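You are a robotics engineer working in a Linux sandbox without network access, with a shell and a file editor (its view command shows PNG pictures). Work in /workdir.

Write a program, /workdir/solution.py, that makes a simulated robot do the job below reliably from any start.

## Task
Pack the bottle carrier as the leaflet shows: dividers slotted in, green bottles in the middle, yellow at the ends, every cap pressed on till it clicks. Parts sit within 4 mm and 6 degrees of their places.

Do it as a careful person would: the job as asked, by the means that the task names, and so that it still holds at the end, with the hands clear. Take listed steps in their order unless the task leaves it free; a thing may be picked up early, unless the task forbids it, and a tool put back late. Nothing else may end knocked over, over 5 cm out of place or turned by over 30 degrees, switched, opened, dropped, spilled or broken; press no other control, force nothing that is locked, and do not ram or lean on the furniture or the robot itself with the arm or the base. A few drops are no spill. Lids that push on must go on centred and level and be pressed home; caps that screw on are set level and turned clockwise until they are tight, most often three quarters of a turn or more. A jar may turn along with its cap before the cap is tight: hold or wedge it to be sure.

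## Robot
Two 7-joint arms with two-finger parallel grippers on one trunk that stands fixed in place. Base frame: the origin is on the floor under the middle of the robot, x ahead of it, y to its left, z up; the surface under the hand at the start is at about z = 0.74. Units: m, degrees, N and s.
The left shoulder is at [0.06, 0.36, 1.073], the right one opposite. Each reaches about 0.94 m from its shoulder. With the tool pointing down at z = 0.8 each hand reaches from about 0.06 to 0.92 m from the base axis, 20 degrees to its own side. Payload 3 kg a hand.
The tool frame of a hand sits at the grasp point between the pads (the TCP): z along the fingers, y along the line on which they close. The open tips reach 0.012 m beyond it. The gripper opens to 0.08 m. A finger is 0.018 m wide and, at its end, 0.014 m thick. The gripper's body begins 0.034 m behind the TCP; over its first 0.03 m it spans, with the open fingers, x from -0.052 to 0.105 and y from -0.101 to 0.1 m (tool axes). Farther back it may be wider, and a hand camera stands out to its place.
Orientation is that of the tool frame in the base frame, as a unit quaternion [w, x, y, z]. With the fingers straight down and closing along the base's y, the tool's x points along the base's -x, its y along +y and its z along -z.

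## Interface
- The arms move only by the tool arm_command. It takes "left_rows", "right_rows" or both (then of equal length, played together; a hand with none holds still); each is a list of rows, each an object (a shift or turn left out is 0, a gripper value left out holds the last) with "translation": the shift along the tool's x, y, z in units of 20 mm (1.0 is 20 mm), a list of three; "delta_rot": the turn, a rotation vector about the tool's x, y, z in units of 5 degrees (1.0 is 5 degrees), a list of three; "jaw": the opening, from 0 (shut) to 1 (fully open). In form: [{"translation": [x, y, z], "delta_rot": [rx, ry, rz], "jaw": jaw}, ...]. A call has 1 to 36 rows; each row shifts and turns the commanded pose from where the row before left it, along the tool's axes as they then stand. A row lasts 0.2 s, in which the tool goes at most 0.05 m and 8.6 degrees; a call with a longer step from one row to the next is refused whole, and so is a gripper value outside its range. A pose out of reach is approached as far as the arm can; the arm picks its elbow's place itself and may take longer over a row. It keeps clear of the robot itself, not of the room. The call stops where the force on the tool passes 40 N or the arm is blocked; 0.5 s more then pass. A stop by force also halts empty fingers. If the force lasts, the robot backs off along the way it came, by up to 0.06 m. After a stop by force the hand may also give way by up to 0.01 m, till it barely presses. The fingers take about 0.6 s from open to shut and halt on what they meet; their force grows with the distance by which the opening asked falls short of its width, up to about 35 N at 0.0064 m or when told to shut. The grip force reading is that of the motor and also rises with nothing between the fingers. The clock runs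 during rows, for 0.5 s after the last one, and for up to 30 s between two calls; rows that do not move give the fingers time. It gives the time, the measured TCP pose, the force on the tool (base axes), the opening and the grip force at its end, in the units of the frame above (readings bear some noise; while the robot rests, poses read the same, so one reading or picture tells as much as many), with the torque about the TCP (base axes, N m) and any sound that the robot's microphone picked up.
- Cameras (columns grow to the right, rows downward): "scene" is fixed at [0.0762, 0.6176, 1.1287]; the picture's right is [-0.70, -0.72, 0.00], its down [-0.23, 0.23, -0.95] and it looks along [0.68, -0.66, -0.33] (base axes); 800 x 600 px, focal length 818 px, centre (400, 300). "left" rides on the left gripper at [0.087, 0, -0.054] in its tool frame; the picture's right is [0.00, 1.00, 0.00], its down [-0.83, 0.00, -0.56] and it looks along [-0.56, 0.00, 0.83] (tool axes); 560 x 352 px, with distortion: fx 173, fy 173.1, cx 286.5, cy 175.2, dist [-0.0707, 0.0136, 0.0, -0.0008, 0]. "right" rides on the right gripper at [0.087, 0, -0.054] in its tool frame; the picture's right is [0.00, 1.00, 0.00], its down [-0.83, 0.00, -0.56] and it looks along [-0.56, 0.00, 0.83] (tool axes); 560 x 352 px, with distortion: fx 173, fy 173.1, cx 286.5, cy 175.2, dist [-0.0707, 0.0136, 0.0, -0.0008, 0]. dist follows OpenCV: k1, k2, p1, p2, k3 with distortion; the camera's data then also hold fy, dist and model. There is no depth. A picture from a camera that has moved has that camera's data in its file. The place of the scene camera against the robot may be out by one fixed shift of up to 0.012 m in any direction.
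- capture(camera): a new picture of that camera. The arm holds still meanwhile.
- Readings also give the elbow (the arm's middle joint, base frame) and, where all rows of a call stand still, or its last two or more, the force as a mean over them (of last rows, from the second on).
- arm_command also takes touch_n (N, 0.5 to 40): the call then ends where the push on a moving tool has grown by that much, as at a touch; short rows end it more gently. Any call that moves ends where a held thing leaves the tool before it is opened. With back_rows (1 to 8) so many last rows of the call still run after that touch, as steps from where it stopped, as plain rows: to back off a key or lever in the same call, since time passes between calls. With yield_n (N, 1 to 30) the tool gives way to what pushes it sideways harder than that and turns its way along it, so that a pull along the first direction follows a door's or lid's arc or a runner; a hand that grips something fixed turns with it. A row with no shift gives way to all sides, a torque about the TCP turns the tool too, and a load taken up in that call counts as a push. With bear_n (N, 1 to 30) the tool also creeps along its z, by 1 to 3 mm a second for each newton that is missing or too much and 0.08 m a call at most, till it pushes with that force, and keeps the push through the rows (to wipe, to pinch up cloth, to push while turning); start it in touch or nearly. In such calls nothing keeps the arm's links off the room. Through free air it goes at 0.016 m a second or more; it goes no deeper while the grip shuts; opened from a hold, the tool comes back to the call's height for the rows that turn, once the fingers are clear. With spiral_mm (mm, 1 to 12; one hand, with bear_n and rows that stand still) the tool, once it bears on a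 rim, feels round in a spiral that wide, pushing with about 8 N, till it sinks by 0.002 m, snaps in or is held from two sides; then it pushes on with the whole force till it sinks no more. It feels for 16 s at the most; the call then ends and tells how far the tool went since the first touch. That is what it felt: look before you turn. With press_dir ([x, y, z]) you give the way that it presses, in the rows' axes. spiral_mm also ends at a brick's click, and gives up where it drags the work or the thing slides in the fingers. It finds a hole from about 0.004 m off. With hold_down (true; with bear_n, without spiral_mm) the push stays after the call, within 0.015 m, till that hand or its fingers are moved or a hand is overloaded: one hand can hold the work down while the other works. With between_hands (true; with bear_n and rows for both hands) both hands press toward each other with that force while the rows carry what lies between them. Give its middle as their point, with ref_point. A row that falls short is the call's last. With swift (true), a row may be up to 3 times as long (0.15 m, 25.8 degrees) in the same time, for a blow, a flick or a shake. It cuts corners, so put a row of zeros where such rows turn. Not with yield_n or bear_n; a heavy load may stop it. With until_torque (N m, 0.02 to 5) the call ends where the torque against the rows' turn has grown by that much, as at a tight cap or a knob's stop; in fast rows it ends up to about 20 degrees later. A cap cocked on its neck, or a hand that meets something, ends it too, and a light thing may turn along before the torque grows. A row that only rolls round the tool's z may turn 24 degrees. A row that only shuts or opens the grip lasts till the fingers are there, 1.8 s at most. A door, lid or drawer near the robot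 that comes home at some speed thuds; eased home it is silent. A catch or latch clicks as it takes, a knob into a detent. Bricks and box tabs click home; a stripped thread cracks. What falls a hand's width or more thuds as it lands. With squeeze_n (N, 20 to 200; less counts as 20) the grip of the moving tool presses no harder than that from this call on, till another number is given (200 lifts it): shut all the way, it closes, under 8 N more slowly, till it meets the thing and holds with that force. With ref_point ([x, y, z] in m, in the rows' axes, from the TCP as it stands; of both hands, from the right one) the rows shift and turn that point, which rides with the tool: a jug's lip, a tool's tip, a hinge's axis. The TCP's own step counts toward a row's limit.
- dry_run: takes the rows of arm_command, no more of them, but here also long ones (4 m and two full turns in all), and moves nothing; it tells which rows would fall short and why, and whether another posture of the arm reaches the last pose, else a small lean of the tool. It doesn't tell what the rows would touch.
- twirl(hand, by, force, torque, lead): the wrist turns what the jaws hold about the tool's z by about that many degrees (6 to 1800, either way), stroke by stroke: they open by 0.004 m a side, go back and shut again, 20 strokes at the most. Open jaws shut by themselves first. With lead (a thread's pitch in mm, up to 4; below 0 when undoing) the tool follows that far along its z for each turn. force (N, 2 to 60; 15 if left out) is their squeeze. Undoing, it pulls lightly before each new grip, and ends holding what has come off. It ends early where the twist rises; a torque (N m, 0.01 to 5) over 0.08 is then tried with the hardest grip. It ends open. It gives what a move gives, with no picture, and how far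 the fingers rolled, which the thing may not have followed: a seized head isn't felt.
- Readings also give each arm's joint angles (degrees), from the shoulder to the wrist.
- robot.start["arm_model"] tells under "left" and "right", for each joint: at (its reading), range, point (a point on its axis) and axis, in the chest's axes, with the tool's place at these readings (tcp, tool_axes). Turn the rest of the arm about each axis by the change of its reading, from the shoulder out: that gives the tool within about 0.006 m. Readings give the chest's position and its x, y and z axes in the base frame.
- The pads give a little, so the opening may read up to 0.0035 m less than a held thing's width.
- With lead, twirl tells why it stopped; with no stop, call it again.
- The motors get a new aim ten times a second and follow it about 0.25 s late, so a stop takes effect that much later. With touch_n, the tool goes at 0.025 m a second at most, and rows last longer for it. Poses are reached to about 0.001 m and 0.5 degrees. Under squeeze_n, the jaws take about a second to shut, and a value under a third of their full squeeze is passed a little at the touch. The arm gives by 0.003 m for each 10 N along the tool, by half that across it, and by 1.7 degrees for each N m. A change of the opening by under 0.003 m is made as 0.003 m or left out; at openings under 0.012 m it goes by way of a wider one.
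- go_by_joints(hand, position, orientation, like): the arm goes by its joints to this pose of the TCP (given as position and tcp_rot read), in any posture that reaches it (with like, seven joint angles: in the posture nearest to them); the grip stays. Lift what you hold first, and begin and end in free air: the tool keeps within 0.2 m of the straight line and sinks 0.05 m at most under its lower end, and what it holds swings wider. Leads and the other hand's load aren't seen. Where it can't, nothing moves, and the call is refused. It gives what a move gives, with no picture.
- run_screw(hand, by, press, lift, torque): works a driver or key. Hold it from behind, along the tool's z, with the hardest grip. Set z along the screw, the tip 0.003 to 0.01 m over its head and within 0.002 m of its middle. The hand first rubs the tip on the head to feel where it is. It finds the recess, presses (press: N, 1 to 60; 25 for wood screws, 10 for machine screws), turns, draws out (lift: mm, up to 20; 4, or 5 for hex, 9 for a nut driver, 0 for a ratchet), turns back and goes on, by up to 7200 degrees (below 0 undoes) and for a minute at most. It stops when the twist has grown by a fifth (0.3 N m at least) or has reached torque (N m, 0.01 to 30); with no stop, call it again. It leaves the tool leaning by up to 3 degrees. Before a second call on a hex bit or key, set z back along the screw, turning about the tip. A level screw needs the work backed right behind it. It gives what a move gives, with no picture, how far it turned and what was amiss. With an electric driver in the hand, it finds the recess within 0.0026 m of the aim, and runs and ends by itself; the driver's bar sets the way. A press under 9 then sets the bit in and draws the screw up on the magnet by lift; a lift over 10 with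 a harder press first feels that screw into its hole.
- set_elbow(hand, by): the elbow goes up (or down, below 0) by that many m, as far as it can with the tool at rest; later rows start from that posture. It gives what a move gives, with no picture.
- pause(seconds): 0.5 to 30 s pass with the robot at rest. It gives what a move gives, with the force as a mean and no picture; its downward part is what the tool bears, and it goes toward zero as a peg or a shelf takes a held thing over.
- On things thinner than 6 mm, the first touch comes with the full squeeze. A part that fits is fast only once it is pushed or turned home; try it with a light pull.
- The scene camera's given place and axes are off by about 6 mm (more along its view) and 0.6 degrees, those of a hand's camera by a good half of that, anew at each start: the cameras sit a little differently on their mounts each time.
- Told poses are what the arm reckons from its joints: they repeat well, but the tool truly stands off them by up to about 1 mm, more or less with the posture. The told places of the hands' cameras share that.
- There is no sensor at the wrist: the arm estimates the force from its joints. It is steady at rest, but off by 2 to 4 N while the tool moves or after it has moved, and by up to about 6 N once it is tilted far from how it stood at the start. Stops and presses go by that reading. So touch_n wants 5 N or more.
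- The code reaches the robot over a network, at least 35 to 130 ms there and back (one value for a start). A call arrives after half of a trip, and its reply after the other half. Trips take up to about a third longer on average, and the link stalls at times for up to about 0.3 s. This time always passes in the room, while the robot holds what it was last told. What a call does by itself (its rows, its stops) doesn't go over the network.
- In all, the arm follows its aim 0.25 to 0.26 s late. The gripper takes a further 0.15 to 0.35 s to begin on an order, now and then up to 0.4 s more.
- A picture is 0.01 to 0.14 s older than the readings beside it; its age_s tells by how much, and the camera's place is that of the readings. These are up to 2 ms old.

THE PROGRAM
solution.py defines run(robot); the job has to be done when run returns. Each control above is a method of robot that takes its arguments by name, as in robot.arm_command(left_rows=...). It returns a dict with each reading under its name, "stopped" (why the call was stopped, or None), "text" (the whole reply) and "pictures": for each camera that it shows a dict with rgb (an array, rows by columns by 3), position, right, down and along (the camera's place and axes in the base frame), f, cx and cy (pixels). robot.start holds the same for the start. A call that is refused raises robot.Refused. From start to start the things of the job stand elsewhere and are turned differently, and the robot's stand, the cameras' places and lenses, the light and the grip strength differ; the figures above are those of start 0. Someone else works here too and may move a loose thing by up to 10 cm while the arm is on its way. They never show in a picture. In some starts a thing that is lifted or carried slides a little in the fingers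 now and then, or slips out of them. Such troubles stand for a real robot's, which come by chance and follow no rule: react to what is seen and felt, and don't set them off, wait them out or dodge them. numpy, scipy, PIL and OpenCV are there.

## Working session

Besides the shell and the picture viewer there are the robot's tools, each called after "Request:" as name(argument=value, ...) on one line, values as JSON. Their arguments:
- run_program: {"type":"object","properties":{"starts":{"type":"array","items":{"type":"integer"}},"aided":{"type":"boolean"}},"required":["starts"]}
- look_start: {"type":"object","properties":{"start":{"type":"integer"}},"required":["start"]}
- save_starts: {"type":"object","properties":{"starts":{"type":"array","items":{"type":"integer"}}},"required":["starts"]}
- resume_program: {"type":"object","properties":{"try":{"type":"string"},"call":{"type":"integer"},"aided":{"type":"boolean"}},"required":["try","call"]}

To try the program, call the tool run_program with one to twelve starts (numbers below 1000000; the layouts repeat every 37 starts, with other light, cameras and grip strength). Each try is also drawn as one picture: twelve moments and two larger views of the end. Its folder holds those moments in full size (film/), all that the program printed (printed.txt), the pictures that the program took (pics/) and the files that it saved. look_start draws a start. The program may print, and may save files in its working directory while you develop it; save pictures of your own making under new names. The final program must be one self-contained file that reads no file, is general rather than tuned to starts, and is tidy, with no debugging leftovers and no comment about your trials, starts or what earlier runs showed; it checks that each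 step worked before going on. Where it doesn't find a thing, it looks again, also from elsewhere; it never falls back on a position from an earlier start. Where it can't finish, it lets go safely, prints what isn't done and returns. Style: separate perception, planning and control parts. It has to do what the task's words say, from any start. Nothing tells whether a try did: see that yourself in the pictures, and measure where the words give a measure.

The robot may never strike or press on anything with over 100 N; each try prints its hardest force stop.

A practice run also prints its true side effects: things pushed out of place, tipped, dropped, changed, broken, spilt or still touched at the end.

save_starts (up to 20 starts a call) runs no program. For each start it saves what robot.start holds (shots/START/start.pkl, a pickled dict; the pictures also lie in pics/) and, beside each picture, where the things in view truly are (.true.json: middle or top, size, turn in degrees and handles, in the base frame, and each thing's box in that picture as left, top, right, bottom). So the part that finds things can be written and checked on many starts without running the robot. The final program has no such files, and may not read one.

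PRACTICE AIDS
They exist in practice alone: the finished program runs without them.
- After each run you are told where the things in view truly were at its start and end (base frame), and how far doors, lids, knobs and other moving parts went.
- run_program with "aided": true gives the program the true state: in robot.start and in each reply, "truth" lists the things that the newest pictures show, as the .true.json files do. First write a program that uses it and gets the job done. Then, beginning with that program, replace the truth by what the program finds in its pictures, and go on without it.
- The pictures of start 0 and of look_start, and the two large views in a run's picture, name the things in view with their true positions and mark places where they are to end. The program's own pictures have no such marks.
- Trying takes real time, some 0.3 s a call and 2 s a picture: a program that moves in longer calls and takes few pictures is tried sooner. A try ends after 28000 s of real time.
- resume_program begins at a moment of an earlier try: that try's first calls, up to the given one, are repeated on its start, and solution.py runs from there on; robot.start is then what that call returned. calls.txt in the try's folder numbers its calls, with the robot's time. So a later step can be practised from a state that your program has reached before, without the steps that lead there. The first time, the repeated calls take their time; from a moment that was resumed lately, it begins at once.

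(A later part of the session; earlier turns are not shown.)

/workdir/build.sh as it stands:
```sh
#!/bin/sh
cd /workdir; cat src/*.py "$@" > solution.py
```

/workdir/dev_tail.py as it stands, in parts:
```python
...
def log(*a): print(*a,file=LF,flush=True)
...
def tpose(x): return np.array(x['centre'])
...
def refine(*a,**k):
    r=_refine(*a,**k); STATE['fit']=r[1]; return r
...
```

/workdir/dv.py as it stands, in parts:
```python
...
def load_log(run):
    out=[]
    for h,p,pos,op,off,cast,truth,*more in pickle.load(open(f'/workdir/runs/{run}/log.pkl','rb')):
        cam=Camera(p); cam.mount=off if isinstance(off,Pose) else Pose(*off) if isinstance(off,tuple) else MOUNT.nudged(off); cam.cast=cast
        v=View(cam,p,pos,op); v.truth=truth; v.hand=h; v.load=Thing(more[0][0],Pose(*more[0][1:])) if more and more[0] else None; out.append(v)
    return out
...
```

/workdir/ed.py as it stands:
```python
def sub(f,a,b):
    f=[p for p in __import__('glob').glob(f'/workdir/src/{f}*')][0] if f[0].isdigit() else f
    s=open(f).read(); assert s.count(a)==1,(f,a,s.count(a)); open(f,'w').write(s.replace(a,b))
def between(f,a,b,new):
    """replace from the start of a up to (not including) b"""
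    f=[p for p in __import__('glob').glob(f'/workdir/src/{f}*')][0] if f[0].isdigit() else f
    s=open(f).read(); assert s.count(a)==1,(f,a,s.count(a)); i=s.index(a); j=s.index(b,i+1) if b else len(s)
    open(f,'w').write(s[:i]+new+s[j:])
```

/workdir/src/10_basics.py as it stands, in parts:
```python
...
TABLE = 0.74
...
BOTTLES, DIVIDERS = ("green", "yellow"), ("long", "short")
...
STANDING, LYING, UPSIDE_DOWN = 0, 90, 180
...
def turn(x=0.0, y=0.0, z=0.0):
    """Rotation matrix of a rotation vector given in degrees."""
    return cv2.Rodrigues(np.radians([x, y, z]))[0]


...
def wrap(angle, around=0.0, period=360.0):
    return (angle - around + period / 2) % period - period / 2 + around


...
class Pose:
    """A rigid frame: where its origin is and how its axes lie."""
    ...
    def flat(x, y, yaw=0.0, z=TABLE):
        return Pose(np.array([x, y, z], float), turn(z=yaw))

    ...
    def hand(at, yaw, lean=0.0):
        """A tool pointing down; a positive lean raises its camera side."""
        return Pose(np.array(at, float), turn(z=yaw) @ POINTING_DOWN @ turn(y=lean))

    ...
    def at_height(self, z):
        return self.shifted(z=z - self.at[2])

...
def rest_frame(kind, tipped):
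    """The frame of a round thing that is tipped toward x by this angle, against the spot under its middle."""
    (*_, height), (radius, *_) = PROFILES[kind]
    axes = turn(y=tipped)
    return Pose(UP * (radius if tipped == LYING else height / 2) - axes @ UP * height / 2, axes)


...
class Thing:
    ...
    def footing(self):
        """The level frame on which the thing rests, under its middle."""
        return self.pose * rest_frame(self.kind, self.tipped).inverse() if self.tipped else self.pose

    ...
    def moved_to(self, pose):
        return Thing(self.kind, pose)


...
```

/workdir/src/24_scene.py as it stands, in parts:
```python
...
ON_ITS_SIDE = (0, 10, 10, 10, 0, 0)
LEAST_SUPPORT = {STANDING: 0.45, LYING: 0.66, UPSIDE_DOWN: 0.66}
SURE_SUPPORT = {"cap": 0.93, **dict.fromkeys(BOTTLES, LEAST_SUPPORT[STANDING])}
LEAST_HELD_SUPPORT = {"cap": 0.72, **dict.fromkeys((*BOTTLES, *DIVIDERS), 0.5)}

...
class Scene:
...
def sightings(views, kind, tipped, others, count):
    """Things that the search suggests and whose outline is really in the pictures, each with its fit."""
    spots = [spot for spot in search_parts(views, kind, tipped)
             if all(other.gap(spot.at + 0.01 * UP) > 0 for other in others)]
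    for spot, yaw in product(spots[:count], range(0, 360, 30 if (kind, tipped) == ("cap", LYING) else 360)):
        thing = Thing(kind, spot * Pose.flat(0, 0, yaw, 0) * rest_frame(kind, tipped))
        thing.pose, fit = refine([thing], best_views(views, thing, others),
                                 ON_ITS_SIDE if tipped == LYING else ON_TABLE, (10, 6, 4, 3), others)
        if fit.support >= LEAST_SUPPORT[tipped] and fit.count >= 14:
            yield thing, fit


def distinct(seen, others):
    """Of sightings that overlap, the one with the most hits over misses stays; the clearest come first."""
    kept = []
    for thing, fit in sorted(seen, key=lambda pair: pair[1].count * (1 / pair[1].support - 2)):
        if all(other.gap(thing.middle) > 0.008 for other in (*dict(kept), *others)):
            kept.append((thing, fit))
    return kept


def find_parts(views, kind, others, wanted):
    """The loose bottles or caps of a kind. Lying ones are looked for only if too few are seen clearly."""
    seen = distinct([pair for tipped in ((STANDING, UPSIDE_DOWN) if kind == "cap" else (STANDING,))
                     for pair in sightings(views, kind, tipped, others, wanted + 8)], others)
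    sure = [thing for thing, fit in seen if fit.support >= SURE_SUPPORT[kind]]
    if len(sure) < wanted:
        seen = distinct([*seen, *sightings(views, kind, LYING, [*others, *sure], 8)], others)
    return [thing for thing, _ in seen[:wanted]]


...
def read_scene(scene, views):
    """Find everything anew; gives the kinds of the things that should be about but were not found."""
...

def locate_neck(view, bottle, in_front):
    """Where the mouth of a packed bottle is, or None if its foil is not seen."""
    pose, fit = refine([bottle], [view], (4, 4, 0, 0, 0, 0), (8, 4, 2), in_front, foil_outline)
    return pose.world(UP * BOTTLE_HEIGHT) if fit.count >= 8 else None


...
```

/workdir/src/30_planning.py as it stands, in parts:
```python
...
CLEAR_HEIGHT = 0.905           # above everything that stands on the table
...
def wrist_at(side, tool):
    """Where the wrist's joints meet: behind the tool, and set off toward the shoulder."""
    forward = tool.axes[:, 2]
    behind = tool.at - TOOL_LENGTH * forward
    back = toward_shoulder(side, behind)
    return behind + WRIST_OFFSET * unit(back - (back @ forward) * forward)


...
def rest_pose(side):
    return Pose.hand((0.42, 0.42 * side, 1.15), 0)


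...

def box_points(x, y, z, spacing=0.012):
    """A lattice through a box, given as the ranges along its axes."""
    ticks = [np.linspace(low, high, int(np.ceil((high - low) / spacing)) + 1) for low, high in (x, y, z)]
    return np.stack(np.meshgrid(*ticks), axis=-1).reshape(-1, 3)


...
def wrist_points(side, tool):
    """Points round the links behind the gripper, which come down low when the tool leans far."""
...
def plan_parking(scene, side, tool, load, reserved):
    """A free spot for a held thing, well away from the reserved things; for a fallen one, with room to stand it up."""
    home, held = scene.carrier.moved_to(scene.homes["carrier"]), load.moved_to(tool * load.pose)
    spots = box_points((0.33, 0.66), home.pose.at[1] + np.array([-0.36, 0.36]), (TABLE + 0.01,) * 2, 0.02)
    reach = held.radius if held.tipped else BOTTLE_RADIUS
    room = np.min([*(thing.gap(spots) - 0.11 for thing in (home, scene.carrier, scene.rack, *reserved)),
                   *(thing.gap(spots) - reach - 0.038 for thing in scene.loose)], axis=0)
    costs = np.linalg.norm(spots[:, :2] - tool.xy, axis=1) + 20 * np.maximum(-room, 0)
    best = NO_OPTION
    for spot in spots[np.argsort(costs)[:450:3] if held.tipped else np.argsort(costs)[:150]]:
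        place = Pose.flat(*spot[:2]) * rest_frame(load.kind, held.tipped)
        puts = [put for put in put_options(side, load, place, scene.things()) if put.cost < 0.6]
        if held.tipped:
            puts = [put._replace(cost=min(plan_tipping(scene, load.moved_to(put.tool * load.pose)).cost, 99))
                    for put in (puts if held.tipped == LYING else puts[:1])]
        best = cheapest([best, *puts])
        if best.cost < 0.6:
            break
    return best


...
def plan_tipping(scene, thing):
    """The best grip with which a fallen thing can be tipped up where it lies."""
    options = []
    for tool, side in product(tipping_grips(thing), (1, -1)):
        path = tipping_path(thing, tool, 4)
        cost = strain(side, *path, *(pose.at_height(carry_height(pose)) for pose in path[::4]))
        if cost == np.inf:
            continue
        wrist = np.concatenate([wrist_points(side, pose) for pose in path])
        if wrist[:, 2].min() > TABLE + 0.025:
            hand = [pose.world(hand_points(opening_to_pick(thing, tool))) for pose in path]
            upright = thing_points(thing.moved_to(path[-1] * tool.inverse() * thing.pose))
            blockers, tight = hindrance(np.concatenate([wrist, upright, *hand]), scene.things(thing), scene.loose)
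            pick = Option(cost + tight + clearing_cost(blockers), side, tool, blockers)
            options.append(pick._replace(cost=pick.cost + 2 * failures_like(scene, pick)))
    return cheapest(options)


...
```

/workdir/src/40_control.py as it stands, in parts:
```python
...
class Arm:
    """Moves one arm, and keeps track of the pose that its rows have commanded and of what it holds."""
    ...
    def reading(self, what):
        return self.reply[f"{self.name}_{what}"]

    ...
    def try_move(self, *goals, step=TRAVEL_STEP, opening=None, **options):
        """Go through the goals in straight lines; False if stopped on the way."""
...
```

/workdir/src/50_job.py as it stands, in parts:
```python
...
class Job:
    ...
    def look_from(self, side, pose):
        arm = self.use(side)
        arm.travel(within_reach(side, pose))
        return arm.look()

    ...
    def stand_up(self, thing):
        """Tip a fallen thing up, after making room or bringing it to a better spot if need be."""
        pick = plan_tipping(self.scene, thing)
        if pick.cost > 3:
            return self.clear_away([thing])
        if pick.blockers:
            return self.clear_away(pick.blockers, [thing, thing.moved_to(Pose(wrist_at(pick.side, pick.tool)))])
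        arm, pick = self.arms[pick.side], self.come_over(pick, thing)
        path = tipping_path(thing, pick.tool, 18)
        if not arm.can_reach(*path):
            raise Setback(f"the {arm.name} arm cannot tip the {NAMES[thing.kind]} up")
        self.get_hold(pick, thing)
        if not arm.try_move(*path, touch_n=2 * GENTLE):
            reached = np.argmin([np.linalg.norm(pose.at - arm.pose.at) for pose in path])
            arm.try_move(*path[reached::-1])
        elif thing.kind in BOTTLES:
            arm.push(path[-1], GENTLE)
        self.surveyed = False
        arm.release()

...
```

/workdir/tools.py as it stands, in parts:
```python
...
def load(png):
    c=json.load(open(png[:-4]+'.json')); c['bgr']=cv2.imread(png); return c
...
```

View /workdir/v1.png

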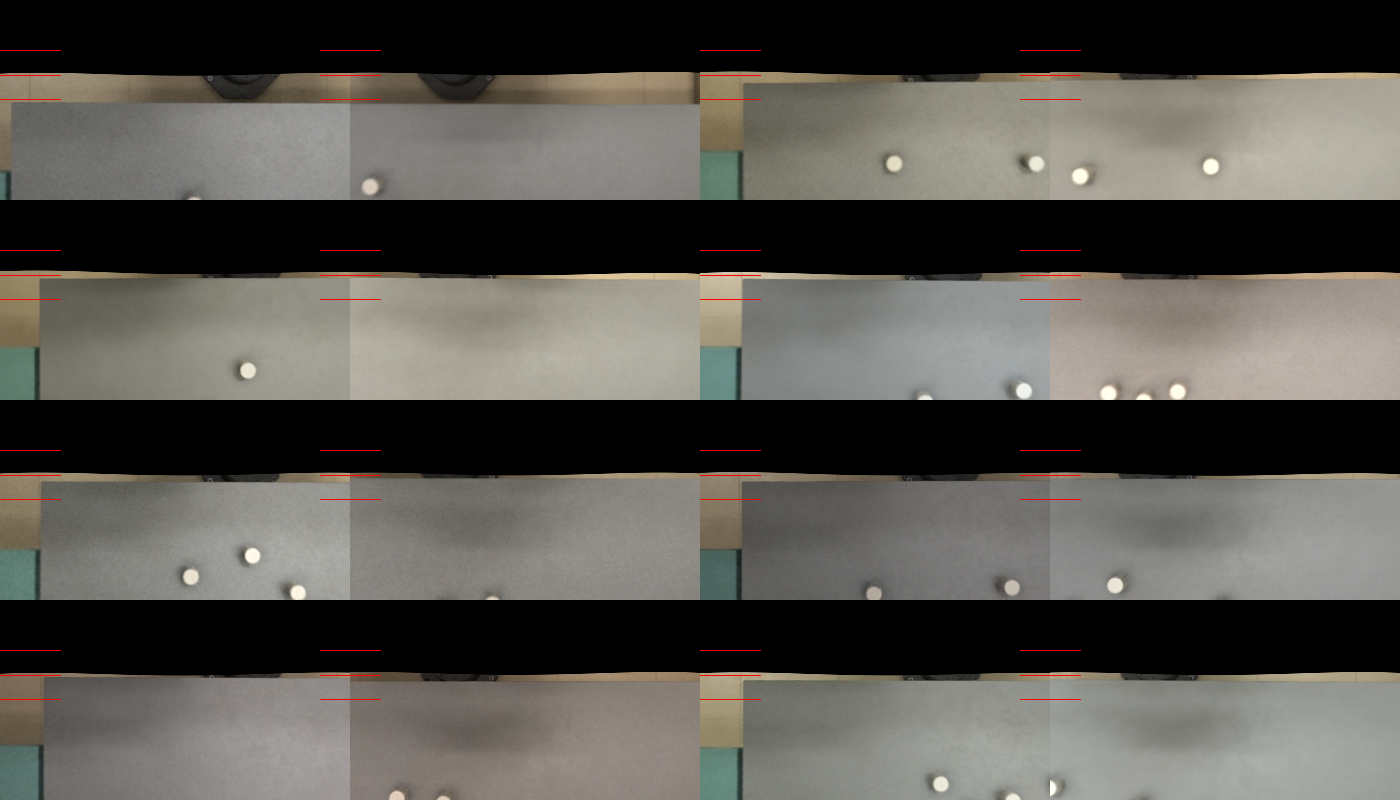

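```bash
cd /workdir && python - <<'E'
from ed import *
sub('30','''    spots = box_points((0.33, 0.66), home.pose.at[1] + np.array([-0.36, 0.36]), (TABLE + 0.01,) * 2, 0.02)
''','''    spots = home.pose.at + box_points((-0.29, 0.01), (-0.36, 0.36), (0.01, 0.01), 0.02)
''')
sub('30','''        if cost == np.inf:
            continue
        wrist = np.concatenate([wrist_points(side, pose) for pose in path])
''','''        if cost == np.inf or any(side * wrist_at(side, pose)[1] < 0 for pose in path):
            continue
        wrist = np.concatenate([wrist_points(side, pose) for pose in path])
''')
sub('30','''    """The best grip with which a fallen thing can be tipped up where it lies."""''','''    """The best grip with which a fallen thing can be tipped up where it lies, the wrist keeping to its own side."""''')
sub('30','''def box_points(''','''def end_viewpoint(cap):
    """Where a hand sees one end of a lying cap."""
    yaw = wrap(cap.pose.yaw, 0, 180)
    return Pose.hand(cap.footing.at - 0.08 * turn(z=yaw)[:, 0], yaw).at_height(CLEAR_HEIGHT + 0.02)


def box_points(''')
between('24','LEAST_SUPPORT = {','LEAST_HELD_SUPPORT','''LEAST_SUPPORT = {"cap": {STANDING: 0.75, UPSIDE_DOWN: 0.75, LYING: 0.7},
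                 **dict.fromkeys(BOTTLES, {STANDING: 0.45, LYING: 0.66})}
SURE_SUPPORT = {"cap": 0.93, **dict.fromkeys(BOTTLES, 0.45)}
''')
sub('24','fit.support >= LEAST_SUPPORT[tipped]','fit.support >= LEAST_SUPPORT[kind][tipped]')
sub('24','''def distinct(seen, others):
    """Of sightings that overlap, the one with the most hits over misses stays; the clearest come first."""
    kept = []
    for thing, fit in sorted(seen, key=lambda pair: pair[1].count * (1 / pair[1].support - 2)):
''','''def clarity(sighting):
    """Hits less misses."""
    _, fit = sighting
    return fit.count * (2 - 1 / max(fit.support, 0.01))


def distinct(seen, others):
    """The sightings, the clearest first, without those that overlap a clearer one."""
    kept = []
    for thing, fit in sorted(seen, key=clarity, reverse=True):
''')
sub('24','''    seen = distinct([pair for tipped in ((STANDING, UPSIDE_DOWN) if kind == "cap" else (STANDING,))
                     for pair in sightings(views, kind, tipped, others, wanted + 8)], others)
''','''    upright = {STANDING: wanted + 12, UPSIDE_DOWN: wanted + 24} if kind == "cap" else {STANDING: wanted + 8}
    seen = distinct([pair for tipped, count in upright.items()
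                     for pair in sightings(views, kind, tipped, others, count)], others)
''')
sub('24','''def locate_neck(''','''def find_open_end(cap, view):
    """Turn a lying cap round if a view of one end shows that it lies the other way."""
    ways = [cap.moved_to(cap.footing * Pose.flat(0, 0, yaw, 0) * rest_frame("cap", LYING)) for yaw in (0, 180)]
    pose, fit = max((refine([way], [view], ON_ITS_SIDE, (6, 4, 3)) for way in ways), key=clarity)
    if fit.support > 0.55:
        cap.pose = pose


def locate_neck(''')
sub('50','''        pick = plan_tipping(self.scene, thing)
''','''        if (thing.kind, thing.tipped) == ("cap", LYING):
            find_open_end(thing, self.look_from(1 if thing.pose.at[1] > 0 else -1, end_viewpoint(thing)))
        pick = plan_tipping(self.scene, thing)
''')
E
cat >> dev_tail.py <<'E'
_foe=find_open_end
def find_open_end(c,v):
    y=c.pose.yaw; _foe(c,v); log('    find_open_end',round(y),'->',round(c.pose.yaw),[(x['yaw'],x['tilt']) for x in STATE['truth'] or [] if np.linalg.norm(tpose(x)-c.middle)<0.02])
E
(timeout 550 python t36.py b 60 > tmp/b.txt &  timeout 550 python t36.py cap 60 > tmp/c.txt; wait); cat tmp/b.txt tmp/c.txt
cat > t41.py <<'E'
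from dv import *
for run,sl in (('032_start18',slice(80,88)),('032_start18',slice(71,79)),('032_start1',slice(-8,None)),('031_start12',slice(-8,None)),('027_start17',slice(14,22))):
    S=Scene(); t=time.time(); m=read_scene(S,load_log(run)[sl]); print(run,m,round(time.time()-t),[(t.kind[0],*map(int,t.footing.xy*1e3),t.tipped) for t in S.loose if t.kind=='cap' or t.tipped])
E
python t41.py
```

```text
6 ('green', 90, array([113.12, 163.96]), -61, np.float64(0.75)) ('ok', 3) 0.3
18 ('yellow', 90, array([  32.82, -161.1 ]), 23, np.float64(0.72)) ('nogrip', 0) 0.1
20 ('yellow', 90, array([   1.82, -171.38]), -154, np.float64(0.64)) ('nogrip', 0) 0.1
59 ('yellow', 90, array([ 129.48, -139.05]), -122, np.float64(0.77)) ('nogrip', 0) 0.0
Counter({('ok', 1): 50, ('ok', 2): 4, ('nogrip', 0): 3, ('ok', 0): 2, ('ok', 3): 1})
9 ('cap', 180, array([-70.5 ,  71.63]), 150, np.float64(0.62)) ('nogrip', 0) 0.2
16 ('cap', 90, array([-36.85, 173.53]), -172, np.float64(0.61)) ('nogrip', 0) 0.0
28 ('cap', 180, array([-70.91, -56.06]), -61, np.float64(0.57)) ('nogrip', 0) 0.3
47 ('cap', 90, array([-79.76, 121.73]), -65, np.float64(0.56)) ('nogrip', 0) 0.0
Counter({('ok', 0): 28, ('ok', 1): 28, ('nogrip', 0): 4})
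032_start18 [] 6 [('c', 632, -323, 0), ('c', 642, -272, 0), ('c', 713, 324, 0), ('c', 587, 143, 0), ('c', 530, -86, 0), ('c', 465, -60, 0), ('c', 510, 338, 180), ('c', 492, 313, 180)]
032_start18 [] 7 [('g', 329, 91, 90), ('c', 632, -323, 0), ('c', 642, -272, 0), ('c', 714, 324, 0), ('c', 588, 143, 0), ('c', 530, -86, 0), ('c', 465, -60, 0), ('c', 510, 338, 180), ('c', 492, 313, 180)]
032_start1 [] 6 [('c', 605, -324, 0), ('c', 455, 185, 180), ('c', 547, -96, 0), ('c', 540, 260, 0), ('c', 544, 421, 0), ('c', 417, 46, 0), ('c', 441, -80, 0), ('c', 424, -327, 0)]
031_start12 [] 16 [('c', 638, -179, 0), ('c', 596, -329, 0), ('c', 610, 264, 0), ('c', 618, -416, 0), ('c', 561, 177, 0), ('c', 568, -207, 0), ('c', 422, 128, 0), ('c', 485, 338, 90)]
027_start17 [] 6 [('c', 601, 202, 0), ('c', 571, -298, 0), ('c', 533, 234, 0), ('c', 519, -50, 0), ('c', 461, -147, 0), ('c', 465, 87, 0), ('c', 506, -352, 0), ('c', 476, 350, 0)]
```

```bash
cd /workdir && cp -r src src_bak_033 && ./build.sh dev_tail.py
```

```text
(no output)
```

Request:
run_program(starts=[12,18,19,74,75,76], aided=true)

```text
start 12: the program ran to its end; ended at 1009 s after 524 calls; force stops 0; side effects: none; picture: runs/033_start12/film.png
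truly, at the start (base frame, m): long divider middle [0.844, 0.029, 0.773], turned -92.0 degrees; short divider middle [0.742, 0.032, 0.773], turned -92.0 degrees; short divider middle [0.776, 0.031, 0.773], turned -92.0 degrees; short divider middle [0.81, 0.03, 0.773], turned -92.0 degrees; refill bottle middle [0.675, 0.173, 0.809], turned -116.0 degrees; refill bottle middle [0.777, 0.152, 0.809], turned -52.0 degrees; refill bottle middle [0.682, 0.316, 0.809], turned 0.0 degrees; refill bottle middle [0.821, 0.239, 0.809], turned 56.0 degrees; refill bottle middle [0.766, -0.104, 0.809], turned 95.0 degrees; refill bottle middle [0.831, -0.186, 0.809], turned 175.0 degrees; refill bottle middle [0.683, -0.258, 0.809], turned 171.0 degrees; refill bottle middle [0.784, -0.272, 0.809], turned -112.0 degrees; bottle cap middle [0.563, 0.177, 0.751], turned 62.0 degrees; bottle cap middle [0.435, 0.212, 0.751], turned -140.0 degrees; bottle cap middle [0.611, 0.264, 0.751], turned 58.0 degrees; bottle cap middle [0.528, 0.295, 0.751], turned -17.0 degrees
truly, at the end (base frame, m): long divider middle [0.643, 0.0, 0.772], turned -89.0 degrees; short divider middle [0.643, -0.052, 0.772], turned 1.0 degrees; short divider middle [0.641, 0.052, 0.772], turned -179.0 degrees; short divider middle [0.642, 0.001, 0.772], turned 1.0 degrees; refill bottle middle [0.667, 0.028, 0.813], turned -143.0 degrees; refill bottle middle [0.666, 0.078, 0.813], turned -66.0 degrees; refill bottle middle [0.615, 0.078, 0.813], turned 1.0 degrees; refill bottle middle [0.615, 0.026, 0.813], turned 36.0 degrees; refill bottle middle [0.669, -0.077, 0.813], turned 81.0 degrees; refill bottle middle [0.669, -0.025, 0.813], turned -153.0 degrees; refill bottle middle [0.616, -0.027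, 0.813], turned -158.0 degrees; refill bottle middle [0.62, -0.077, 0.813], turned -82.0 degrees; bottle cap middle [0.666, 0.078, 0.877], turned 79.0 degrees; bottle cap middle [0.667, 0.028, 0.877], turned -125.0 degrees; bottle cap middle [0.615, 0.078, 0.877], turned -16.0 degrees; bottle cap middle [0.615, 0.026, 0.877], turned 0.0 degrees
!! call 185 look 48 in take: the green bottle slipped out of the left hand
Looking again: the green bottle slipped out of the left hand.
!! call 237 look 61 in take: the green bottle slipped out of the left hand
Looking again: the green bottle slipped out of the left hand.
The carrier is packed.
calls 524 looks 110

start 18: the program ran to its end; ended at 994 s after 498 calls; force stops 0; side effects: none; picture: runs/033_start18/film.png
truly, at the start (base frame, m): long divider middle [0.896, 0.055, 0.773], turned -97.0 degrees; short divider middle [0.795, 0.067, 0.773], turned -97.0 degrees; short divider middle [0.828, 0.063, 0.773], turned -97.0 degrees; short divider middle [0.862, 0.059, 0.773], turned -97.0 degrees; refill bottle middle [0.69, 0.21, 0.809], turned -85.0 degrees; refill bottle middle [0.762, 0.204, 0.809], turned -62.0 degrees; refill bottle middle [0.844, 0.206, 0.809], turned -6.0 degrees; refill bottle middle [0.808, 0.284, 0.809], turned 46.0 degrees; refill bottle middle [0.651, -0.121, 0.809], turned 130.0 degrees; refill bottle middle [0.813, -0.155, 0.809], turned 128.0 degrees; refill bottle middle [0.727, -0.207, 0.809], turned -164.0 degrees; refill bottle middle [0.841, -0.256, 0.809], turned -96.0 degrees; bottle cap middle [0.588, 0.143, 0.751], turned -170.0 degrees; bottle cap middle [0.715, 0.325, 0.751], turned 54.0 degrees; bottle cap middle [0.498, 0.312, 0.751],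 turned -19.0 degrees; bottle cap middle [0.569, 0.378, 0.751], turned 91.0 degrees
truly, at the end (base frame, m): long divider middle [0.655, 0.049, 0.772], turned -90.0 degrees; short divider middle [0.655, -0.002, 0.772], turned 180.0 degrees; short divider middle [0.655, 0.101, 0.772], turned 179.0 degrees; short divider middle [0.655, 0.049, 0.772], turned 0.0 degrees; refill bottle middle [0.63, 0.077, 0.813], turned -85.0 degrees; refill bottle middle [0.63, 0.128, 0.813], turned -65.0 degrees; refill bottle middle [0.68, 0.128, 0.813], turned -36.0 degrees; refill bottle middle [0.68, 0.075, 0.813], turned 46.0 degrees; refill bottle middle [0.68, -0.029, 0.813], turned 130.0 degrees; refill bottle middle [0.628, 0.024, 0.813], turned 153.0 degrees; refill bottle middle [0.68, 0.022, 0.813], turned -148.0 degrees; refill bottle middle [0.628, -0.028, 0.813], turned -65.0 degrees; bottle cap middle [0.68, 0.075, 0.877], turned -36.0 degrees; bottle cap middle [0.68, 0.128, 0.877], turned 54.0 degrees; bottle cap middle [0.63, 0.077, 0.877], turned -19.0 degrees; bottle cap middle [0.63, 0.128, 0.877], turned 90.0 degrees
!! call 232 look 57 in take: the green bottle slipped out of the right hand
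Looking again: the green bottle slipped out of the right hand.
The carrier is packed.
calls 498 looks 104

start 19: the program ran to its end; ended at 1017 s after 523 calls; force stops 0; side effects: none; picture: runs/033_start19/film.png
truly, at the start (base frame, m): long divider middle [0.846, -0.015, 0.773], turned -89.0 degrees; short divider middle [0.744, -0.016, 0.773], turned -89.0 degrees; short divider middle [0.778, -0.016, 0.773], turned -89.0 degrees; short divider middle [0.812, -0.015, 0.773], turned -89.0 degrees; refill bottle middle [0.68, 0.19, 0.809], turned -89.0 degrees; refill bottle middle [0.786, 0.112, 0.809], turned -27.0 degrees; refill bottle middle [0.658, 0.322, 0.809], turned -5.0 degrees; refill bottle middle [0.8, 0.235, 0.809], turned 87.0 degrees; refill bottle middle [0.657, -0.193, 0.809], turned 20.0 degrees; refill bottle middle [0.767, -0.131, 0.809], turned -180.0 degrees; refill bottle middle [0.799, -0.211, 0.809], turned -169.0 degrees; refill bottle middle [0.727, -0.302, 0.809], turned -136.0 degrees; bottle cap middle [0.54, 0.162, 0.751], turned -21.0 degrees; bottle cap middle [0.604, 0.18, 0.751], turned 44.0 degrees; bottle cap middle [0.688, 0.264, 0.751], turned -106.0 degrees; bottle cap middle [0.622, 0.237, 0.751], turned 174.0 degrees
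truly, at the end (base frame, m): long divider middle [0.642, 0.001, 0.772], turned -90.0 degrees; short divider middle [0.642, -0.052, 0.772], turned 180.0 degrees; short divider middle [0.643, 0.052, 0.772], turned 0.0 degrees; short divider middle [0.643, 0.0, 0.772], turned 0.0 degrees; refill bottle middle [0.617, 0.026, 0.813], turned -120.0 degrees; refill bottle middle [0.668, 0.079, 0.813], turned -40.0 degrees; refill bottle middle [0.617, 0.077, 0.813], turned -29.0 degrees; refill bottle middle [0.667, 0.027, 0.813], turned 102.0 degrees; refill bottle middle [0.668, -0.079, 0.813], turned 34.0 degrees; refill bottle middle [0.668, -0.026, 0.813], turned -166.0 degrees; refill bottle middle [0.616, -0.027, 0.813], turned 177.0 degrees; refill bottle middle [0.615, -0.078, 0.813], turned -136.0 degrees; bottle cap middle [0.617, 0.026, 0.877], turned -36.0 degrees; bottle cap middle [0.667, 0.027, 0.877], turned 89.0 degrees; bottle cap middle [0.617, 0.077, 0.877], turned -107.0 degrees; bottle cap middle [0.668, 0.079, 0.877], turned -171.0 degrees
!! call 279 look 62 in take: the yellow bottle slipped out of the left hand
Looking again: the yellow bottle slipped out of the left hand.
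!! call 303 look 71 in take: the yellow bottle slipped out of the left hand
Looking again: the yellow bottle slipped out of the left hand.
The carrier is packed.
calls 523 looks 110

start 74: the program ran to its end; ended at 703 s after 320 calls; force stops 0; side effects: none; picture: runs/033_start74/film.png
truly, at the start (base frame, m): long divider middle [0.889, -0.022, 0.773], turned -88.0 degrees; short divider middle [0.787, -0.025, 0.773], turned -88.0 degrees; short divider middle [0.821, -0.024, 0.773], turned -88.0 degrees; short divider middle [0.855, -0.023, 0.773], turned -88.0 degrees; refill bottle middle [0.718, 0.195, 0.809], turned -72.0 degrees; refill bottle middle [0.831, 0.123, 0.809], turned -29.0 degrees; refill bottle middle [0.685, 0.331, 0.809], turned -15.0 degrees; refill bottle middle [0.792, 0.323, 0.809], turned 79.0 degrees; refill bottle middle [0.74, -0.178, 0.809], turned 96.0 degrees; refill bottle middle [0.847, -0.209, 0.809], turned 169.0 degrees; refill bottle middle [0.689, -0.317, 0.809], turned -164.0 degrees; refill bottle middle [0.803, -0.325, 0.809], turned -103.0 degrees; bottle cap middle [0.588, 0.014, 0.751], turned 177.0 degrees; bottle cap middle [0.549, 0.226, 0.751], turned 131.0 degrees; bottle cap middle [0.572, 0.167, 0.751], turned -39.0 degrees; bottle cap middle [0.584, 0.365, 0.751], turned -23.0 degrees
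truly, at the end (base frame, m): long divider middle [0.657, 0.0, 0.772], turned -90.0 degrees; short divider middle [0.657, -0.052, 0.772], turned -180.0 degrees; short divider middle [0.657, 0.052, 0.772], turned -1.0 degrees; short divider middle [0.657, 0.0, 0.772], turned 179.0 degrees; refill bottle middle [0.631, 0.027, 0.813], turned -73.0 degrees; refill bottle middle [0.831, 0.13, 0.809], turned -29.0 degrees; refill bottle middle [0.63, 0.079, 0.813], turned -46.0 degrees; refill bottle middle [0.682, 0.026, 0.813], turned 79.0 degrees; refill bottle middle [0.631, -0.078, 0.813], turned 96.0 degrees; refill bottle middle [0.682, -0.027, 0.813], turned -161.0 degrees; refill bottle middle [0.631, -0.027, 0.813], turned -150.0 degrees; refill bottle middle [0.683, -0.079, 0.813], turned -104.0 degrees; bottle cap middle [0.402, 0.019, 0.751], turned -108.0 degrees; bottle cap middle [0.549, 0.226, 0.751], turned 131.0 degrees; bottle cap middle [0.572, 0.167, 0.751], turned -39.0 degrees; bottle cap middle [0.584, 0.365, 0.751], turned -23.0 degrees
!! call 311 look 68 in take: the left arm was stopped: out of reach
Looking again: the left arm was stopped: out of reach.
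!! call 312 look 68 in insert: the left arm was stopped: out of reach
Looking again: the left arm was stopped: out of reach.
!! call 313 look 68 in put_down: the left arm was stopped: out of reach
Looking again: the left arm was stopped: out of reach.
!! call 314 look 68 in put_down: the left arm was stopped: out of reach
Looking again: the left arm was stopped: out of reach.
!! call 315 look 68 in put_down: the left arm was stopped: out of reach
Looking again: the left arm was stopped: out of reach.
!! call 316 look 68 in put_down: the left arm was stopped: out of reach
Not done: 1 x yellow bottle, 8 x cap.
calls 320 looks 69

start 75: the program ran to its end; ended at 758 s after 360 calls; force stops 0; side effects: none; picture: runs/033_start75/film.png
truly, at the start (base frame, m): long divider middle [0.846, -0.031, 0.773], turned -91.0 degrees; short divider middle [0.744, -0.029, 0.773], turned -91.0 degrees; short divider middle [0.778, -0.03, 0.773], turned -91.0 degrees; short divider middle [0.812, -0.031, 0.773], turned -91.0 degrees; refill bottle middle [0.68, 0.212, 0.809], turned 120.0 degrees; refill bottle middle [0.753, 0.111, 0.809], turned -54.0 degrees; refill bottle middle [0.679, 0.328, 0.809], turned 11.0 degrees; refill bottle middle [0.781, 0.319, 0.809], turned 74.0 degrees; refill bottle middle [0.651, -0.185, 0.809], turned 105.0 degrees; refill bottle middle [0.731, -0.179, 0.809], turned 150.0 degrees; refill bottle middle [0.67, -0.324, 0.809], turned -171.0 degrees; refill bottle middle [0.837, -0.187, 0.809], turned -104.0 degrees; bottle cap middle [0.418, 0.046, 0.751], turned -67.0 degrees; bottle cap middle [0.527, 0.167, 0.751], turned -153.0 degrees; bottle cap middle [0.541, 0.261, 0.751], turned 128.0 degrees; bottle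 cap middle [0.416, 0.316, 0.751], turned 46.0 degrees
truly, at the end (base frame, m): long divider middle [0.624, 0.0, 0.772], turned -90.0 degrees; short divider middle [0.625, -0.052, 0.772], turned -180.0 degrees; short divider middle [0.624, 0.052, 0.772], turned 0.0 degrees; refill bottle middle [0.65, 0.026, 0.813], turned 105.0 degrees; refill bottle middle [0.652, 0.22, 0.809], turned -54.0 degrees; refill bottle middle [0.65, 0.078, 0.813], turned -34.0 degrees; refill bottle middle [0.599, 0.025, 0.813], turned 74.0 degrees; refill bottle middle [0.599, -0.077, 0.813], turned 105.0 degrees; refill bottle middle [0.598, -0.028, 0.813], turned 165.0 degrees; refill bottle middle [0.649, -0.027, 0.813], turned -171.0 degrees; refill bottle middle [0.837, -0.187, 0.809], turned -104.0 degrees; bottle cap middle [0.418, 0.046, 0.751], turned -67.0 degrees; bottle cap middle [0.527, 0.167, 0.751], turned -153.0 degrees; bottle cap middle [0.541, 0.261, 0.751], turned 128.0 degrees; bottle cap middle [0.416, 0.316, 0.751], turned 46.0 degrees; bottle cap middle [0.532, -0.22, 0.751], turned -35.0 degrees
!! call 275 look 62 in insert: the left arm was stopped: out of reach
Looking again: the left arm was stopped: out of reach.
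!! call 279 look 63 in insert: the left arm was stopped: out of reach
Looking again: the left arm was stopped: out of reach.
!! call 314 look 74 in insert: the left arm was stopped: out of reach
Looking again: the left arm was stopped: out of reach.
!! call 318 look 75 in insert: the left arm was stopped: out of reach
Looking again: the left arm was stopped: out of reach.
!! call 353 look 86 in insert: the left arm was stopped: out of reach
Looking again: the left arm was stopped: out of reach.
Not done: 2 x yellow bottle, 8 x cap.
calls 360 looks 88

start 76: the program ran to its end; ended at 1206 s after 598 calls; force stops 0; side effects: none; picture: runs/033_start76/film.png
truly, at the start (base frame, m): long divider middle [0.833, -0.024, 0.773], turned -89.0 degrees; short divider middle [0.731, -0.025, 0.773], turned -89.0 degrees; short divider middle [0.765, -0.025, 0.773], turned -89.0 degrees; short divider middle [0.799, -0.024, 0.773], turned -89.0 degrees; refill bottle middle [0.706, 0.13, 0.809], turned -91.0 degrees; refill bottle middle [0.807, 0.139, 0.809], turned -151.0 degrees; refill bottle middle [0.669, 0.237, 0.809], turned 44.0 degrees; refill bottle middle [0.823, 0.228, 0.809], turned 47.0 degrees; refill bottle middle [0.615, -0.226, 0.809], turned 85.0 degrees; refill bottle middle [0.747, -0.244, 0.809], turned 147.0 degrees; refill bottle middle [0.606, -0.351, 0.809], turned -146.0 degrees; refill bottle middle [0.706, -0.401, 0.809], turned -142.0 degrees; bottle cap middle [0.492, -0.005, 0.751], turned -139.0 degrees; bottle cap middle [0.576, 0.122, 0.751], turned -55.0 degrees; bottle cap middle [0.64, 0.148, 0.751], turned 96.0 degrees; bottle cap middle [0.452, 0.148, 0.751], turned -167.0 degrees
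truly, at the end (base frame, m): long divider middle [0.64, -0.049, 0.772], turned -90.0 degrees; short divider middle [0.64, -0.101, 0.772], turned 180.0 degrees; short divider middle [0.64, 0.003, 0.772], turned 180.0 degrees; short divider middle [0.64, -0.049, 0.772], turned 180.0 degrees; refill bottle middle [0.614, -0.024, 0.813], turned -106.0 degrees; refill bottle middle [0.666, 0.028, 0.813], turned 179.0 degrees; refill bottle middle [0.614, 0.029, 0.813], turned 15.0 degrees; refill bottle middle [0.665, -0.021, 0.813], turned 21.0 degrees; refill bottle middle [0.613, -0.129, 0.813], turned 100.0 degrees; refill bottle middle [0.614, -0.075, 0.813], turned 127.0 degrees; refill bottle middle [0.666, -0.076, 0.813], turned -132.0 degrees; refill bottle middle [0.665, -0.127, 0.813], turned -146.0 degrees; bottle cap middle [0.665, -0.021, 0.877], turned -109.0 degrees; bottle cap middle [0.666, 0.028, 0.877], turned -25.0 degrees; bottle cap middle [0.614, -0.024, 0.877], turned 8.0 degrees; bottle cap middle [0.614, 0.029, 0.877], turned -137.0 degrees
!! call 253 look 60 in take: the yellow bottle slipped out of the left hand
Looking again: the yellow bottle slipped out of the left hand.
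!! call 277 look 69 in take: the yellow bottle slipped out of the left hand
Looking again: the yellow bottle slipped out of the left hand.
!! call 412 look 95 in take: the cap is not where it was
Looking again: the cap is not where it was.
!! call 462 look 108 in take: the cap slipped out of the left hand
Looking again: the cap slipped out of the left hand.
The carrier is packed.
calls 597 looks 142
```

```bash
cd /workdir; tail -22 runs/033_start74/log.txt | cut -c1-300; echo; sed -n '/look 60 /,/look 64 /p' runs/033_start75/log.txt | cut -c1-300; echo; cat runs/033*/log.txt | grep -c 'out of reach'; grep -n 'out of reach,' runs/033_start{12,18,19,76}/log.txt | cut -c1-280
```

```text
deliver [call 311] left seat:yellow[26. 78.]
insert [call 311] left seat:yellow[26. 78.] yaw -45 lean 10
    call 312 t=684.5 left {} at [830.9 124.9 946.5] F [-0.5  0.6 -3.9] w 0.0205 ['left hand out of reach, approached as far as the arm can: row 2 (row 2: joint 1 at its end (1 is at the shoulder); short by 0.011 m and 0.0 degrees)'] 
!! call 312 look 68 in insert: the left arm was stopped: out of reach
put_down [call 312] left
    plan_parking opt(0.0,1,yaw -60,lean 10)
    call 313 t=685.5 left {} at [831.1 126.4 959.9] F [-0.7 -0.7 -1.9] w 0.0205 ['left hand out of reach, approached as far as the arm can: row 2 (row 2: joint 1 at its end (1 is at the shoulder); short by 0.014 m and 0.0 degrees)'] 
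!! call 313 look 68 in put_down: the left arm was stopped: out of reach
put_down [call 313] left
    plan_parking opt(0.0,1,yaw -60,lean 10)
    call 314 t=686.5 left {} at [831.2 129.5 973.4] F [-1.2  0.9 -0.6] w 0.0205 ['left hand out of reach, approached as far as the arm can: row 2 (row 2: joint 1 at its end (1 is at the shoulder); short by 0.014 m and 0.0 degrees)'] 
!! call 314 look 68 in put_down: the left arm was stopped: out of reach
put_down [call 314] left
    plan_parking opt(0.0,1,yaw -60,lean 10)
    call 315 t=687.3 left {} at [830.5 129.  984.2] F [-0.4  2.3 -1.3] w 0.0205 ['left hand out of reach, approached as far as the arm can: row 1 (row 1: joint 1 at its end (1 is at the shoulder); short by 0.004 m and 0.0 degrees)'] 
!! call 315 look 68 in put_down: the left arm was stopped: out of reach
put_down [call 315] left
    plan_parking opt(0.0,1,yaw -60,lean 10)
    call 316 t=688.1 left {} at [830.3 130.7 991.8] F [ 0.1  1.8 -1.2] w 0.0205 ['left hand out of reach, approached as far as the arm can: row 1 (row 1: joint 1 at its end (1 is at the shoulder); short by 0.006 m and 0.0 degrees)'] 
!! call 316 look 68 in put_down: the left arm was stopped: out of reach
    call 317 t=693.8 left {'touch_n': 7.0} at [831.2 130.4 876.6] F [-0.7  0.1  0.8] w 0.0205 ["stopped in row 9 (left hand): touch 
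calls 320 looks 69

  look 60 call 258 right [ 598.9  -79.4 1042.7] yaw 60 j 79 held[8] true-believed [-0.4 -0.   0.1] tilt 0 (0.0)
    carrier_in sup 0.90 n 19 weak 0.67 v [ 0.9  0.7 -0.8] [625.4  -0.2] -0.4
    measure_held yellow sup 0.81 n 43 weak 0.76 v [ 0.2 -0.4 -1.7  0.6] change(tool) [ 0.1 -0.4  0.3] turn [ 0.  0. -0.] true-est [-0.1  0.6  0.2] dyaw -45.1
    call 261 t=554.4 right {'touch_n': 7.0} at [598.7 -77.3 881.1] F [-0.1  0.2 -2.2] w 0.02 ["stopped in row 18 (right hand): touch 
    push 7.0 left -0.3 side [0.  0.5]
take [call 263] opt(0.0,1,yaw -60,lean 0) yellow[752.7 110.4]
  look 61 call 267 left [753.5 110.7 925. ] yaw -60 j 164
      moved [8] refill bottle [599. -79. 975.]->[599. -77. 813.] tilt 0 yaw 105.0
    locate yellow True sup 0.91 n 32 weak 1.00 v [0.1 0.5] true-est [ 0.2  0.  -0.5] dyaw 36.0
    grip yellow w 0.0205 at [752.8 110.8 876.8] F 33.0
deliver [call 271] left seat:yellow[-26.  78.]
insert [call 271] left seat:yellow[-26.  78.] yaw -45 lean 0
  look 62 call 273 left [ 599.7   78.9 1042. ] yaw -46 j 142 held[5] true-believed [-0.9 -0.4  0.7] tilt 0 (0.2)
    carrier_in sup 1.00 n 8 weak 1.00 v [-0.3 -0.7  0.4] None
    call 274 t=581.7 left {} at [ 682.4   17.7 1072. ] F [-0.6  0.8 -3.4] w 0.0205 ['left hand out of reach, approached as far as the arm can: row 5 (row 5: joint 1 at its end (1 is at the shoulder); short by 0.007 m and 2.0 degrees)'] 
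    call 275 t=587.6 left {} at [ 687.8   26.5 1084.3] F [-1.2 -0.3 -2.3] w 0.0205 ['left hand out of reach, approached as far as the arm can: row 27 (row 27: joint 1 at its end (1 is at the shoulder); short by 0.029 m and 0.0 degrees)'] 
!! call 275 look 62 in insert: the left arm was stopped: out of reach
deliver [call 275] left seat:yellow[-26.  78.]
insert [call 275] left seat:yellow[-26.  78.] yaw -45 lean 0
  look 63 call 277 left [ 599.9   78.  1041.9] yaw -45 j 142 held[5] true-believed [-0.6 -0.6  0.6] tilt 0 (0.4)
    carrier_in sup 1.00 n 8 weak 1.00 v [-0.5 -0.1  0.4] None
    call 278 t=591.2 left {} at [ 682.6   17.7 1071.8] F [-1.5 -0.2 -4.4] w 0.0205 ['left hand out of reach, approached as far as the arm can: row 5 (row 5: joint 1 at its end (1 is at the shoulder); short by 0.007 m and 2.0 degrees)'] 
    call 279 t=597.3 left {} at [ 688.9   25.4 1083.7] F [-0.5  1.8 -3.7] w 0.0205 ['left hand out of reach, approached as far as the arm can: row 27 (row 27: joint 1 at its end (1 is at the shoulder); short by 0.027 m and 0.0 degrees)'] 
!! call 279 look 63 in insert: the left arm was stopped: out of reach
put_down [call 279] left
    plan_parking opt(0.0,1,yaw -60,lean 0)
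    call 282 t=608.1 left {'touch_n': 7.0} at [652.2 219.  876.8] F [-0.7  0.2 -1.9] w 0.0205 ["stopped in row 7 (left hand): touch 
    push 7.0 left 0.0 side [ 0.3 -0.8]
  look 64 call 285 left [651.8 219.3 924.7] yaw -60 j 127

27
```

```bash
cd /workdir && for s in 74 75 12 18 19 76; do for h in left right; do echo "$s $h: $(grep "  look .* $h " runs/033_start$s/log.txt | sed 's/.* j \(-\?[0-9]*\).*/\1/' | tr '\n' ' ')"; done; done; python - <<'E'
import pickle
S=pickle.load(open('/workdir/shots/0/start.pkl','rb'))
for j in S['arm_model']['left']['joints'] if 'joints' in S['arm_model']['left'] else S['arm_model']['left'].items(): print(j)
E
grep -l go_by_joints *.py; grep -l set_elbow *.py; cat e7.py | head -20
```

```text
74 left: 17 24 16 22 10 -3 2 17 5 -9 -5 18 25 31 18 16 -6 40 50 39 57 107 60 50 48 66 30 58 129 148 164 
74 right: 8 22 14 20 8 -5 -2 14 2 -12 -8 17 5 16 9 4 16 4 18 39 49 38 39 31 55 27 23 25 23 33 12 29 14 27 7 20 6 22 
75 left: 12 24 14 21 9 -4 1 16 4 -10 -7 14 13 -5 32 45 35 47 104 91 79 144 162 143 154 125 149 164 142 142 127 159 144 116 80 127 141 141 127 159 144 116 81 127 141 127 
75 right: 5 21 10 18 6 -7 -4 13 1 -13 -11 8 19 9 18 10 19 12 10 19 11 23 45 53 40 46 36 58 46 67 46 63 63 79 60 46 41 45 54 41 34 38 
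12 left: 5 23 13 21 8 -4 0 16 4 -10 -8 14 12 9 -4 22 13 22 15 12 23 12 26 22 13 -9 22 10 22 11 28 10 12 4 22 10 -2 2 12 18 6 23 11 -2 3 7 18 7 19 6 20 28 20 21 20 26 23 20 26 22 21 28 10 9 28 24 15 
12 right: 15 24 14 21 9 -4 1 16 4 -10 -6 -19 31 34 37 15 3 -11 -7 1 12 11 -1 -18 -13 2 4 -4 2 5 4 1 4 12 2 2 18 4 1 29 10 11 26 
18 left: 9 19 10 21 9 -4 1 16 4 -10 -7 12 23 14 20 20 23 28 23 16 16 9 2 5 7 -2 -32 -1 -14 13 1 14 8 -9 -6 -2 -8 0 -5 5 8 -6 -21 -18 -4 -5 0 -8 -27 -23 -7 -14 -13 0 -16 -12 1 -19 -14 4 6 -7 
18 right: 10 26 20 20 9 -4 -1 15 3 -11 -8 -37 26 28 33 7 22 11 16 4 -10 -6 6 10 5 12 3 13 26 16 2 2 22 12 11 29 30 30 30 26 27 31 
19 left: 9 22 12 20 8 -5 -2 14 2 -12 -8 13 13 5 -16 6 6 20 9 8 51 44 35 27 36 15 34 25 43 30 22 25 31 50 38 30 34 41 58 51 54 42 37 59 58 48 60 76 64 67 54 47 58 51 49 
19 right: 11 22 12 20 8 -6 -1 15 3 -11 -8 7 -11 14 6 15 11 0 15 4 -12 -26 -104 -109 -119 -122 -61 -48 -12 -16 -16 -32 -21 -32 -24 -9 -25 -51 -45 -111 -125 -130 -49 -66 -108 -113 -50 -37 -29 -73 -51 -11 -46 -22 -14 
76 left: 12 27 18 21 9 -4 0 15 3 -11 -7 -23 31 34 35 12 21 9 23 12 31 19 7 12 20 38 27 16 20 28 41 31 43 59 55 58 50 38 28 34 52 47 64 50 45 50 50 47 53 53 48 52 77 41 34 65 51 46 51 125 139 164 
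76 right: 4 17 6 18 6 -7 -4 13 1 -13 -10 5 7 22 12 21 13 7 22 11 23 20 8 24 19 7 20 9 14 5 3 -12 5 -6 6 0 5 19 9 -7 10 14 2 -12 -9 10 -4 -19 -16 -4 -0 4 -3 -2 11 10 12 14 1 0 7 -7 -23 -20 -12 -12 -3 -2 -16 -37 -30 -16 -5 -9 -112 -127 -132 -48 -114 -110 
('at', [12.59, -4.59, 5.49, 124.3, 0.52, 60.21, 17.74])
('range', [[-164.0, 164.0], [-99.0, 99.0], [-164.0, 164.0], [6.0, 174.0], [-164.0, 164.0], [-33.0, 179.0], [-209.0, 119.0]])
('point', [[0.06, 0.36, 0.0], [0.06, 0.36, 0.0], [0.0353, 0.3655, 0.315], [0.1135, 0.34, 0.3216], [0.4697, 0.2247, 0.2028], [0.4697, 0.2247, 0.2028], [0.5535, 0.1978, 0.0958]])
('axis', [[0.0, 0.0, -1.0], [0.218, 0.9759, 0.0], [0.0781, -0.0175, -0.9968], [0.3101, 0.9507, 0.0077], [-0.8267, 0.2657, 0.4959], [0.3059, 0.9521, -0.0002], [-0.0009, 0.0005, 1.0]])
('slides', [False, False, False, False, False, False, False])
('tcp', [0.5536, 0.1977, -0.0042])
('tool_axes', [[-1.0, 0.0012, -0.0009], [0.0012, 1.0, -0.0005], [0.0009, -0.0005, -1.0]])
e7.py
def run(robot):
    robot.start['pictures']={h:robot.capture(camera=h)['pictures'][h] for h in ('left','right')}
    A=Arm(robot,'left')
    def txt(): return [l for l in A.reply['text'].split('\n') if not any(l.startswith(k) for k in ('t:','left_','right_','chest','left joint','right joint','truth'))]
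    def st(s): print(s,A.pose.at*1e3,round(A.pose.yaw),A.reading('joint angles'),A.reading('elbow'),txt())
    st('start'); print(A.reply['right_joint angles'])
    A.try_move(Pose.hand((0.678,0.0,1.04),0)); st('moved')
    A.try_move(Pose.hand((0.678,0.0,1.04),0)); st('again')
    A.try_move(Pose.hand((0.62,-0.02,1.04),-90)); st('second')
    A.try_move(Pose.hand(REST,0)); st('rest')
    A.try_move(Pose.hand((0.678,0.0,1.04),0)); st('moved')
    A.try_move(Pose.hand((0.678,0.0,0.92),0)); st('moved')
    A.try_move(Pose.hand((0.678,0.0,1.04),0)); st('moved')
    for by in (0.05,-0.05):
        A.reply=robot.set_elbow(hand='left',by=by); st('elbow')
```

```bash
cd /workdir && cat > e10.py <<'E'
def run(robot):
    robot.start['pictures']={h:robot.capture(camera=h)['pictures'][h] for h in ('left','right')}
    A=Arm(robot,'left')
    def txt(): return [l for l in A.reply['text'].split('\n') if not any(l.startswith(k) for k in ('t:','left_','right_','chest','left joint','right joint','truth'))]
    def st(s): print(s,A.reply['t'],A.pose.at*1e3,round(A.pose.yaw),A.reading('joint angles'),A.opening,txt())
    st('start')
    A.try_move(rest_pose(1)); st('rest')
    A.reply=robot.go_by_joints(hand='left',position=A.reading('position'),orientation=A.reading('tcp_rot'),like=[12.6,-4.6,5.5,124.3,0.5,60.2,17.7]); st('joints'); A.aim=A.pose
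    A.try_move(Pose.hand((0.688,0.0,1.08),0)); st('moved')
    A.try_move(Pose.hand((0.6,0.078,1.04),-45)); st('back')
    print([(x['centre'],x['tilt']) for x in robot.capture(camera='left')['truth'] if x['centre'][2]>0.9])
E
./build.sh dev_tail.py e10.py; sed -n '270,277p' runs/033_start75/calls.txt | cut -c1-120
```

```text
270 575.5 s arm_command
271 578.5 s arm_command
272 580.0 s arm_command
273 580.1 s capture
274 581.7 s arm_command
275 587.6 s arm_command
276 589.6 s arm_command
277 589.6 s capture
```

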